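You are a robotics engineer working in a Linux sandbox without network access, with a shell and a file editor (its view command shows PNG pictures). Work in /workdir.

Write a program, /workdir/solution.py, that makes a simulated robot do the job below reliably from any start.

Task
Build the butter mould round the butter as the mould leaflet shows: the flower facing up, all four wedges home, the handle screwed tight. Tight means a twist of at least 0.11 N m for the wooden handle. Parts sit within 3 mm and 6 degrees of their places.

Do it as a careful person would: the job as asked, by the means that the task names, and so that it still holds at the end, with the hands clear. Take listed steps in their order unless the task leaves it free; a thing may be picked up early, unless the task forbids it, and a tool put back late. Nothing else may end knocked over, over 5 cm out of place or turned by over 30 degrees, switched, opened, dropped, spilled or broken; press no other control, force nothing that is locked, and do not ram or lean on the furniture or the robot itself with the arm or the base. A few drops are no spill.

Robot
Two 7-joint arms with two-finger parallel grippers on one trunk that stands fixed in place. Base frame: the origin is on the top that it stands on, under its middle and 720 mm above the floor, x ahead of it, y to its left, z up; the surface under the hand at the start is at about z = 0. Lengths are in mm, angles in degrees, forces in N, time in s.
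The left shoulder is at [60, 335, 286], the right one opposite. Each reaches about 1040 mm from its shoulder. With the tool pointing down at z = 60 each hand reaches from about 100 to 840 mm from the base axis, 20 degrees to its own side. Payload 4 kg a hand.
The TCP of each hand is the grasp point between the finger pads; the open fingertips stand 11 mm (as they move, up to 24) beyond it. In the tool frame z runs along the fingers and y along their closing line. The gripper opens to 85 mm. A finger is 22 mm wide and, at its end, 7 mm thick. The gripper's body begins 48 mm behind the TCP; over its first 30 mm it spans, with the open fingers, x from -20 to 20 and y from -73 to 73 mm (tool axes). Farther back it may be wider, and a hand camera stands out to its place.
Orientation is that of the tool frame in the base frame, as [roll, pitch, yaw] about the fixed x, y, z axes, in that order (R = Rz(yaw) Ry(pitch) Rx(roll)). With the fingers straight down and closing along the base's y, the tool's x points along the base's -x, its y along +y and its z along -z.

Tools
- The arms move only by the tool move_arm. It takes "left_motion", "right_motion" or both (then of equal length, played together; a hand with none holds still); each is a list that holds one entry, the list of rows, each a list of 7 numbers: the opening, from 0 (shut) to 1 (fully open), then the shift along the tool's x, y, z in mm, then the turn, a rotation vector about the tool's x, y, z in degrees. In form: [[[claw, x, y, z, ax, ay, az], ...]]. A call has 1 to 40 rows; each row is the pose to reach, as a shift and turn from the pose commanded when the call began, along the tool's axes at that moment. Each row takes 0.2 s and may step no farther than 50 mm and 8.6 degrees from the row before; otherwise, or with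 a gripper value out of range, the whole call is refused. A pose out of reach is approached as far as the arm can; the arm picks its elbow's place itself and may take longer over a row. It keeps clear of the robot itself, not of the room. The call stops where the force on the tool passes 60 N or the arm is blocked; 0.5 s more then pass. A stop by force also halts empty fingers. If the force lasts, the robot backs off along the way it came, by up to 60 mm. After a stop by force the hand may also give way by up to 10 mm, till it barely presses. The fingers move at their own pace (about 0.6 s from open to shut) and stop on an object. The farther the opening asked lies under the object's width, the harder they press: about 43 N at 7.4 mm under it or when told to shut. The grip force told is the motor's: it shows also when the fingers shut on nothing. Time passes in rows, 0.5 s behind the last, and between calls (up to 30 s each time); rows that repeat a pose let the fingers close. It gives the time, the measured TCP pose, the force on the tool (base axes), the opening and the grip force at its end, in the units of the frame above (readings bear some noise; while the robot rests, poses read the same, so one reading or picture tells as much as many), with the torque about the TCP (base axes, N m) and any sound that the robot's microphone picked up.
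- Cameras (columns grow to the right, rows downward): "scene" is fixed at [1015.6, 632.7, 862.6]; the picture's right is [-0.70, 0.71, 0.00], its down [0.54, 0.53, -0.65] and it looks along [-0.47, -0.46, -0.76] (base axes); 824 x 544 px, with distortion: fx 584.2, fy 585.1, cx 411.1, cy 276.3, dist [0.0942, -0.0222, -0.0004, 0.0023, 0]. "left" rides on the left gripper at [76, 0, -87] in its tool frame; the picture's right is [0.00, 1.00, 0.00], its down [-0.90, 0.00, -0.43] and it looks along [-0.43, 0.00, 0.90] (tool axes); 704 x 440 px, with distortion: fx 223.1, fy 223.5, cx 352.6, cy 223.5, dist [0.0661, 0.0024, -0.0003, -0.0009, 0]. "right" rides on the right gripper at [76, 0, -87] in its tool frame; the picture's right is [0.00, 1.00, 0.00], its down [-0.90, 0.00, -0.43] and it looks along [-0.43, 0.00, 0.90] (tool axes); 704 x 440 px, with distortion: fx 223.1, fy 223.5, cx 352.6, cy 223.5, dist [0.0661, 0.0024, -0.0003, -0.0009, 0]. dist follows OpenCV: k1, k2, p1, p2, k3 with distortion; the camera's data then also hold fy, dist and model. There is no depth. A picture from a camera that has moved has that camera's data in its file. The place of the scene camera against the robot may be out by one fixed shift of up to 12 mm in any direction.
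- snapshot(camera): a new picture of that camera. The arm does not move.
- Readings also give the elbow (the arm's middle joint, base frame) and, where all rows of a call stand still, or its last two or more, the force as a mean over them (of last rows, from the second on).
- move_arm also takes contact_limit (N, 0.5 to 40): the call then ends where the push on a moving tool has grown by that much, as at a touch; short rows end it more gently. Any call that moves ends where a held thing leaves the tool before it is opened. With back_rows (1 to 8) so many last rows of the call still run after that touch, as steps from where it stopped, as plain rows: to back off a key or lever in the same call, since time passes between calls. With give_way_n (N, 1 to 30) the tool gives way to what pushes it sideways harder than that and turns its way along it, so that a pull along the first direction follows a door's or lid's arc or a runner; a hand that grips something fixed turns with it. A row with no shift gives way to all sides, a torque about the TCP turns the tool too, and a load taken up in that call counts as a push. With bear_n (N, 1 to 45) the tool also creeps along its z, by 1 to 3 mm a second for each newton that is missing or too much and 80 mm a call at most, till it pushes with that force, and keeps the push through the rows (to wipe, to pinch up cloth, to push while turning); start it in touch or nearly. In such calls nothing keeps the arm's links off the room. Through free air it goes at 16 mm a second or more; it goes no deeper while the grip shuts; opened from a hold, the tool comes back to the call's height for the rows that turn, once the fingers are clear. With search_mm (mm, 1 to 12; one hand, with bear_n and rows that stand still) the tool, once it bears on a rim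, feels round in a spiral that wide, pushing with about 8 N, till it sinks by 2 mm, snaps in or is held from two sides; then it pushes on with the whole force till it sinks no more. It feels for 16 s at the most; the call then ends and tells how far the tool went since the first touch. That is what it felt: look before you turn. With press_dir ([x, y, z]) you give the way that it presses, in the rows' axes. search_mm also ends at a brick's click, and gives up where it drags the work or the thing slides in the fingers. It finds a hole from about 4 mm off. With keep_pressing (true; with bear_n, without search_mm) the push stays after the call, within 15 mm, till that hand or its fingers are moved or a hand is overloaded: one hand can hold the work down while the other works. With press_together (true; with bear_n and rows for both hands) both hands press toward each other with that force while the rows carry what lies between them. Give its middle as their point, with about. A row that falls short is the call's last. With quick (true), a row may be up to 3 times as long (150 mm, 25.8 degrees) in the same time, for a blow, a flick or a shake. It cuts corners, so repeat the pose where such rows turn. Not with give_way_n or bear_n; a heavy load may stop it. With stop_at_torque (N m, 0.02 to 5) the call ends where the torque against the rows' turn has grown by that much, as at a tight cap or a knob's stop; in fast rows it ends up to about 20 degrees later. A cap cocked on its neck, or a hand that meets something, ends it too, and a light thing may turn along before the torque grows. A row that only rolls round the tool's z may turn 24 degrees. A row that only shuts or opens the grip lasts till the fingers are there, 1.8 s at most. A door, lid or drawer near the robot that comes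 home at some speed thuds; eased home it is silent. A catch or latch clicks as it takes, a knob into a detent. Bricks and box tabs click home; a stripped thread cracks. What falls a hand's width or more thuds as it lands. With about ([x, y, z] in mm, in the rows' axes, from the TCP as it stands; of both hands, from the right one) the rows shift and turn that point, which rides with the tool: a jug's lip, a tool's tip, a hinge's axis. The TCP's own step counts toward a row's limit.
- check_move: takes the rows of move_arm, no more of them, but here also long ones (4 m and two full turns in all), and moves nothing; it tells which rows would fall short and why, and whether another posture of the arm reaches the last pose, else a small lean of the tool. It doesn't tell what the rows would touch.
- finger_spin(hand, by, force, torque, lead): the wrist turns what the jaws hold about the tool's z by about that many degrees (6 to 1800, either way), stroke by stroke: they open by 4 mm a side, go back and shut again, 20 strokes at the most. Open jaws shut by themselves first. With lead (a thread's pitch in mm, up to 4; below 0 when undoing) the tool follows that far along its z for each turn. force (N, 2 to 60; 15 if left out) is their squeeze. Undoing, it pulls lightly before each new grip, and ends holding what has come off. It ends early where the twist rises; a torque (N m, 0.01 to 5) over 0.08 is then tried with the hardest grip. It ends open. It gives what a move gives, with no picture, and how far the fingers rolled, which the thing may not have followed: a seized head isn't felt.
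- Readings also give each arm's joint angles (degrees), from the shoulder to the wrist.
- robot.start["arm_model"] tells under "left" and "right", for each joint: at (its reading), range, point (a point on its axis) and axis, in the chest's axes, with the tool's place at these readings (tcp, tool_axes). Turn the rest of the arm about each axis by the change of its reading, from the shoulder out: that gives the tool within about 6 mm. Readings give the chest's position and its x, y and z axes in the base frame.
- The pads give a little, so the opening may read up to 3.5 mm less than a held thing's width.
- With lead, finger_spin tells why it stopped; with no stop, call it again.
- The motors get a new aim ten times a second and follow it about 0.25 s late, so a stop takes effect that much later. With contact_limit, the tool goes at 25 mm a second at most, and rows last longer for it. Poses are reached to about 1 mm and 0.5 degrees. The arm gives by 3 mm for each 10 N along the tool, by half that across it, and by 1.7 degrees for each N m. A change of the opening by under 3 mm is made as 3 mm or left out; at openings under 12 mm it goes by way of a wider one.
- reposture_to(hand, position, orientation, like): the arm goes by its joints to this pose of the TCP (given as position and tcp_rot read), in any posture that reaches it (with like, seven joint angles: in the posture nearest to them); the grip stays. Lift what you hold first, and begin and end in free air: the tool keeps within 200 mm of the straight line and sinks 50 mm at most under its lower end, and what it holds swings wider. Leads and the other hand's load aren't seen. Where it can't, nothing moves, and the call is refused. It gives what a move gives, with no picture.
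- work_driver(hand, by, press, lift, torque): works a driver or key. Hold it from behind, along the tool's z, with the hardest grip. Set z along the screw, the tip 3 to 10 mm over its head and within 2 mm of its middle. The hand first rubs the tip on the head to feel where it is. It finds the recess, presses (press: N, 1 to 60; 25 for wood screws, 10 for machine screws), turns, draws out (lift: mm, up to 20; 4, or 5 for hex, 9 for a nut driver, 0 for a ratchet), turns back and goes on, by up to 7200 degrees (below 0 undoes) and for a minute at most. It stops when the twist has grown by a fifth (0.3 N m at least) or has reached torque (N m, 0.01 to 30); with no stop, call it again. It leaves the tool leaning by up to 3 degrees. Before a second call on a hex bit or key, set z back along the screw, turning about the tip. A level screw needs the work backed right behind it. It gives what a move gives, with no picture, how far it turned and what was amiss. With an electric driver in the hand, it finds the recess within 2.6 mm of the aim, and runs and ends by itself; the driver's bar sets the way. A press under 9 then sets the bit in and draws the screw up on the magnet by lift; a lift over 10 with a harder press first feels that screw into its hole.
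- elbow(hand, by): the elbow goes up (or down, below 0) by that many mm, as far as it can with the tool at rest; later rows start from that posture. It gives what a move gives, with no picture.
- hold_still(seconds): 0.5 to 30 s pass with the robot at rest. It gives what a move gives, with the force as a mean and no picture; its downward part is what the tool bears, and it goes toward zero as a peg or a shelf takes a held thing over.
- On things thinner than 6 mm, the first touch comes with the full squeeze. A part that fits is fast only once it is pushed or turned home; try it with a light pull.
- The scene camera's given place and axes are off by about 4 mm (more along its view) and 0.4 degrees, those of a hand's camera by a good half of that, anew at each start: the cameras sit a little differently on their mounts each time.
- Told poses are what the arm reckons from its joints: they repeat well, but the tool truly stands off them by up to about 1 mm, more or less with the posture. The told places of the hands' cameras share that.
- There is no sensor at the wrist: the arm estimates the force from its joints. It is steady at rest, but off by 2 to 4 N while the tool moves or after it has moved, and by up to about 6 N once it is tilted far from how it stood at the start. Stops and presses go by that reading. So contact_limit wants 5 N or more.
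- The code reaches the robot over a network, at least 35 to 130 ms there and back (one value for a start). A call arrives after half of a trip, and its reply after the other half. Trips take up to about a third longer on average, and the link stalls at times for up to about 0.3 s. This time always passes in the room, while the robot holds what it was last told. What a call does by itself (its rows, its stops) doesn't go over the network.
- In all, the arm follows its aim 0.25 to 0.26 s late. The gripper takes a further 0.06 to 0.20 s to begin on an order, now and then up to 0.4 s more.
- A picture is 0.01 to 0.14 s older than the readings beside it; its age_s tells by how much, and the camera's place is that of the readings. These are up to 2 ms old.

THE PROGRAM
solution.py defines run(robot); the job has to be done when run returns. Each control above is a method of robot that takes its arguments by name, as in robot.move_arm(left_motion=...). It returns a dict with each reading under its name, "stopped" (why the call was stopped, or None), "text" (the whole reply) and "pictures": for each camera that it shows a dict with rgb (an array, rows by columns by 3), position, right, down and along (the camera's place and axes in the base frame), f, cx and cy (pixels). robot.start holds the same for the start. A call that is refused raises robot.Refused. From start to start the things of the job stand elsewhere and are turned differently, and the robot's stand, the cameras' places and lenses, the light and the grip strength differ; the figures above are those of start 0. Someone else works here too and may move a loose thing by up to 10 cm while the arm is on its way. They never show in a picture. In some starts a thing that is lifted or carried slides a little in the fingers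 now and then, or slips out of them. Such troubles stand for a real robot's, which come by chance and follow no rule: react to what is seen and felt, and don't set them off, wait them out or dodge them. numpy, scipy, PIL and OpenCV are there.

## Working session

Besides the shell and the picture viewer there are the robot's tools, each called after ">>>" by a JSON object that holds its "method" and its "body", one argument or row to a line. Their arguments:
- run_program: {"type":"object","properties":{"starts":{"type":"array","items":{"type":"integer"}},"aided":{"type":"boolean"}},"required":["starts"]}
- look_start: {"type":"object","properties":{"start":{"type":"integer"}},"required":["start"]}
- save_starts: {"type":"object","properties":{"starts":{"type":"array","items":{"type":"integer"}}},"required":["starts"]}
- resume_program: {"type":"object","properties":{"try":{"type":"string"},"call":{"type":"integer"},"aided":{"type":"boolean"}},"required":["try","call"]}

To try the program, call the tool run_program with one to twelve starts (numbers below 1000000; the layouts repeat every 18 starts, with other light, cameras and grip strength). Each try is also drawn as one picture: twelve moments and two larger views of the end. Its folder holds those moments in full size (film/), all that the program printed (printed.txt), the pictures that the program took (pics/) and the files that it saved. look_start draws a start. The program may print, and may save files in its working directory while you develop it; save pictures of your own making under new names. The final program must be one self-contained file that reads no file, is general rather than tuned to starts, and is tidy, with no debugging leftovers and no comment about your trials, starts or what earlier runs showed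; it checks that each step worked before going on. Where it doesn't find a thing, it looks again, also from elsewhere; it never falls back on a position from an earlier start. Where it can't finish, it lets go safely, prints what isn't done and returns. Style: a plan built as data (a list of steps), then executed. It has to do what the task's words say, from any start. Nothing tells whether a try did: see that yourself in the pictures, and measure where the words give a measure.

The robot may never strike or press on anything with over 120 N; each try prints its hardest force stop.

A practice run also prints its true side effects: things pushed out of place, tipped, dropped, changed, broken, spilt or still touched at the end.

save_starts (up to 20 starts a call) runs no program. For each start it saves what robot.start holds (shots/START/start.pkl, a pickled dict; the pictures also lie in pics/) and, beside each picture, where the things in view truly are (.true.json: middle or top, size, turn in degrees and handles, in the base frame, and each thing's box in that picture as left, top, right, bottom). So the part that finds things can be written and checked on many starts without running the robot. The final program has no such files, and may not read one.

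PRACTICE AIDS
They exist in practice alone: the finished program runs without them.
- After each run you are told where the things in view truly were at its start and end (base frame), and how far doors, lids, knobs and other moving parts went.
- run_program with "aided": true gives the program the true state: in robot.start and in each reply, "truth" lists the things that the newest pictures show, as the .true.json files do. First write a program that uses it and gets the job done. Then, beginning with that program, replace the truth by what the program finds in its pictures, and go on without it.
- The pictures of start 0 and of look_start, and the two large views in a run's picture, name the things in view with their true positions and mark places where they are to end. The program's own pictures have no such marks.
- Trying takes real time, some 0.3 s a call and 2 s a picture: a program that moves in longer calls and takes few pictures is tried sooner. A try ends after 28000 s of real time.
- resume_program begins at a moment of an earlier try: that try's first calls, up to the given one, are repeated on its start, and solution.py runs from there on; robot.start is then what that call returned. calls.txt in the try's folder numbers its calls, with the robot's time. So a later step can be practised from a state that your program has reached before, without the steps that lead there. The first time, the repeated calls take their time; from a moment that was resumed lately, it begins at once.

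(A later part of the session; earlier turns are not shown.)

View /workdir/v/h.png

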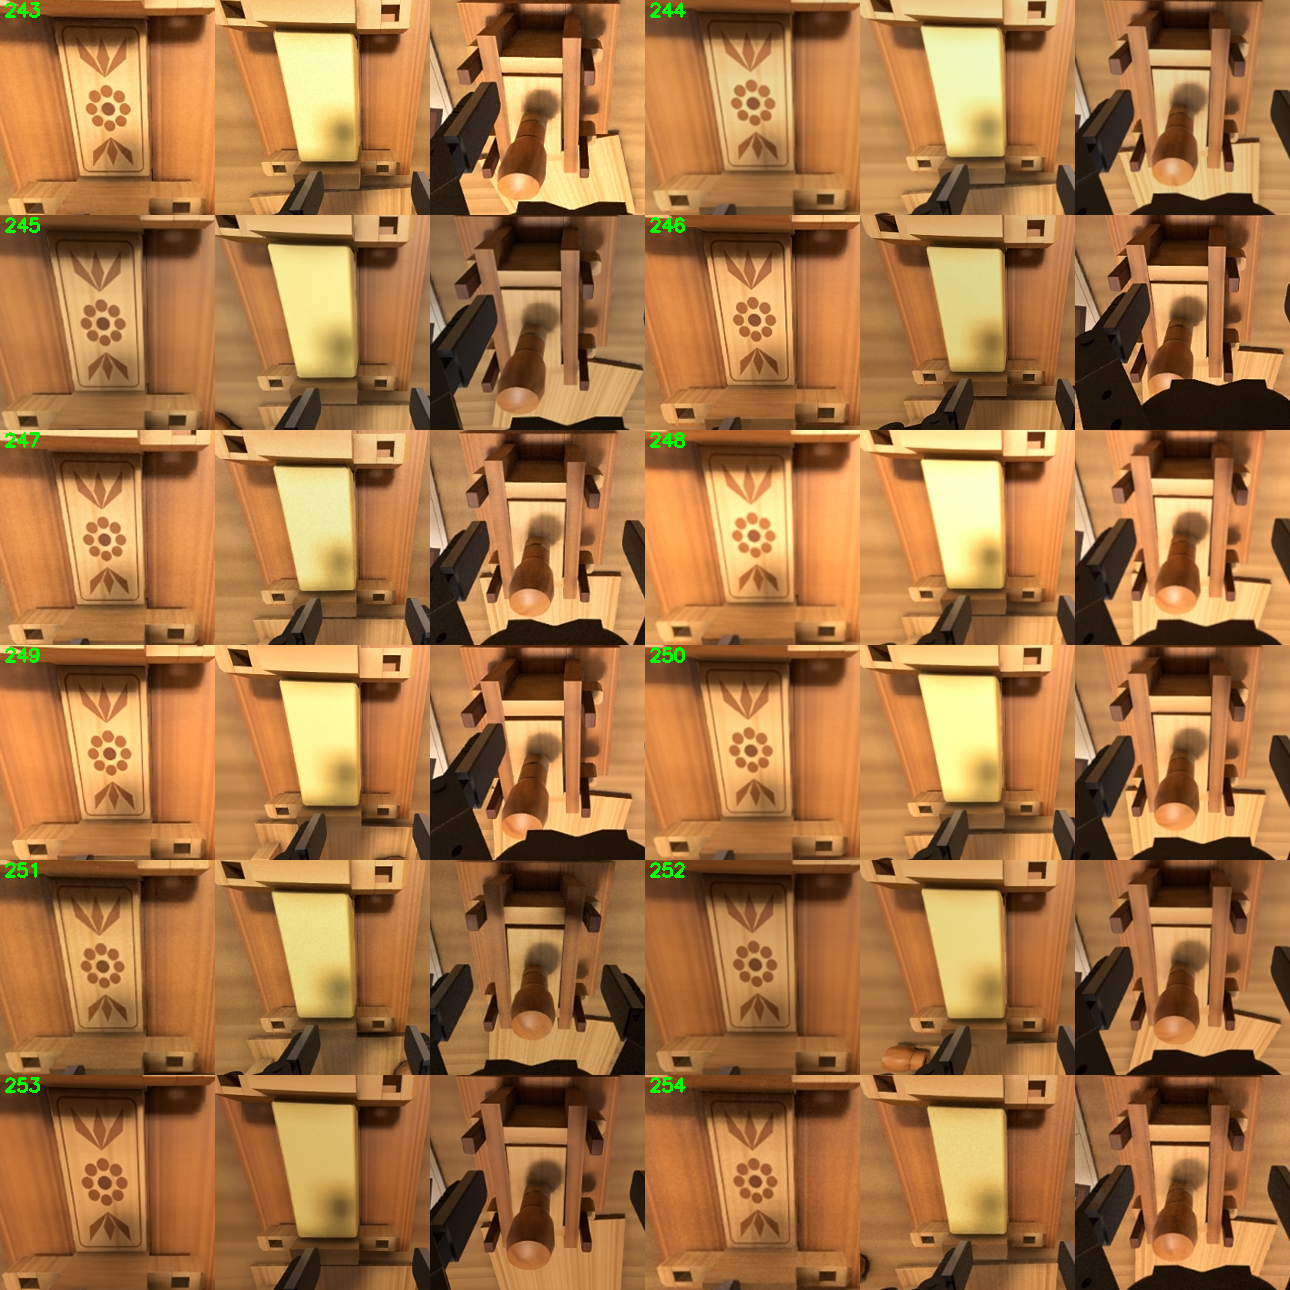

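```bash
cd /workdir && cmp solution.py runs/063_start254/solution.py && echo "identical to tested" ; python3 -m py_compile solution.py && echo compiles; wc -l solution.py; grep -nE "open\(|pickle|imread|imwrite|\.save\(|truth|json" solution.py | head; for d in runs/063_start*; do echo "== $d"; tail -n 2 $d/printed.txt; done
```

```text
identical to tested
compiles
1871 solution.py
1253:        def is_open(tool):
1256:        starts = sorted((start for start in starts if is_open(start) and is_open(raised(start, 30))
1259:            if all(is_open(frame(*share * shift) @ start) for share in np.linspace(1, 0, 9)):
1533:        def is_open(free):
1537:        if self.held.posture != self.held.habit.posture and not is_open(start):
== runs/063_start243
Setback: the end has slipped.
The mould is built.
== runs/063_start244
The mould is built.
== runs/063_start245
Setback: the handle has slipped.
The mould is built.
== runs/063_start246
Setback: the lid has slipped.
The mould is built.
== runs/063_start247
The mould is built.
== runs/063_start248
The mould is built.
== runs/063_start249
Setback: the end has slipped.
The mould is built.
== runs/063_start250
The mould is built.
== runs/063_start251
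Setback: the wedge is not where it was.
The mould is built.
== runs/063_start252
The mould is built.
== runs/063_start253
The mould is built.
== runs/063_start254
The mould is built.
```

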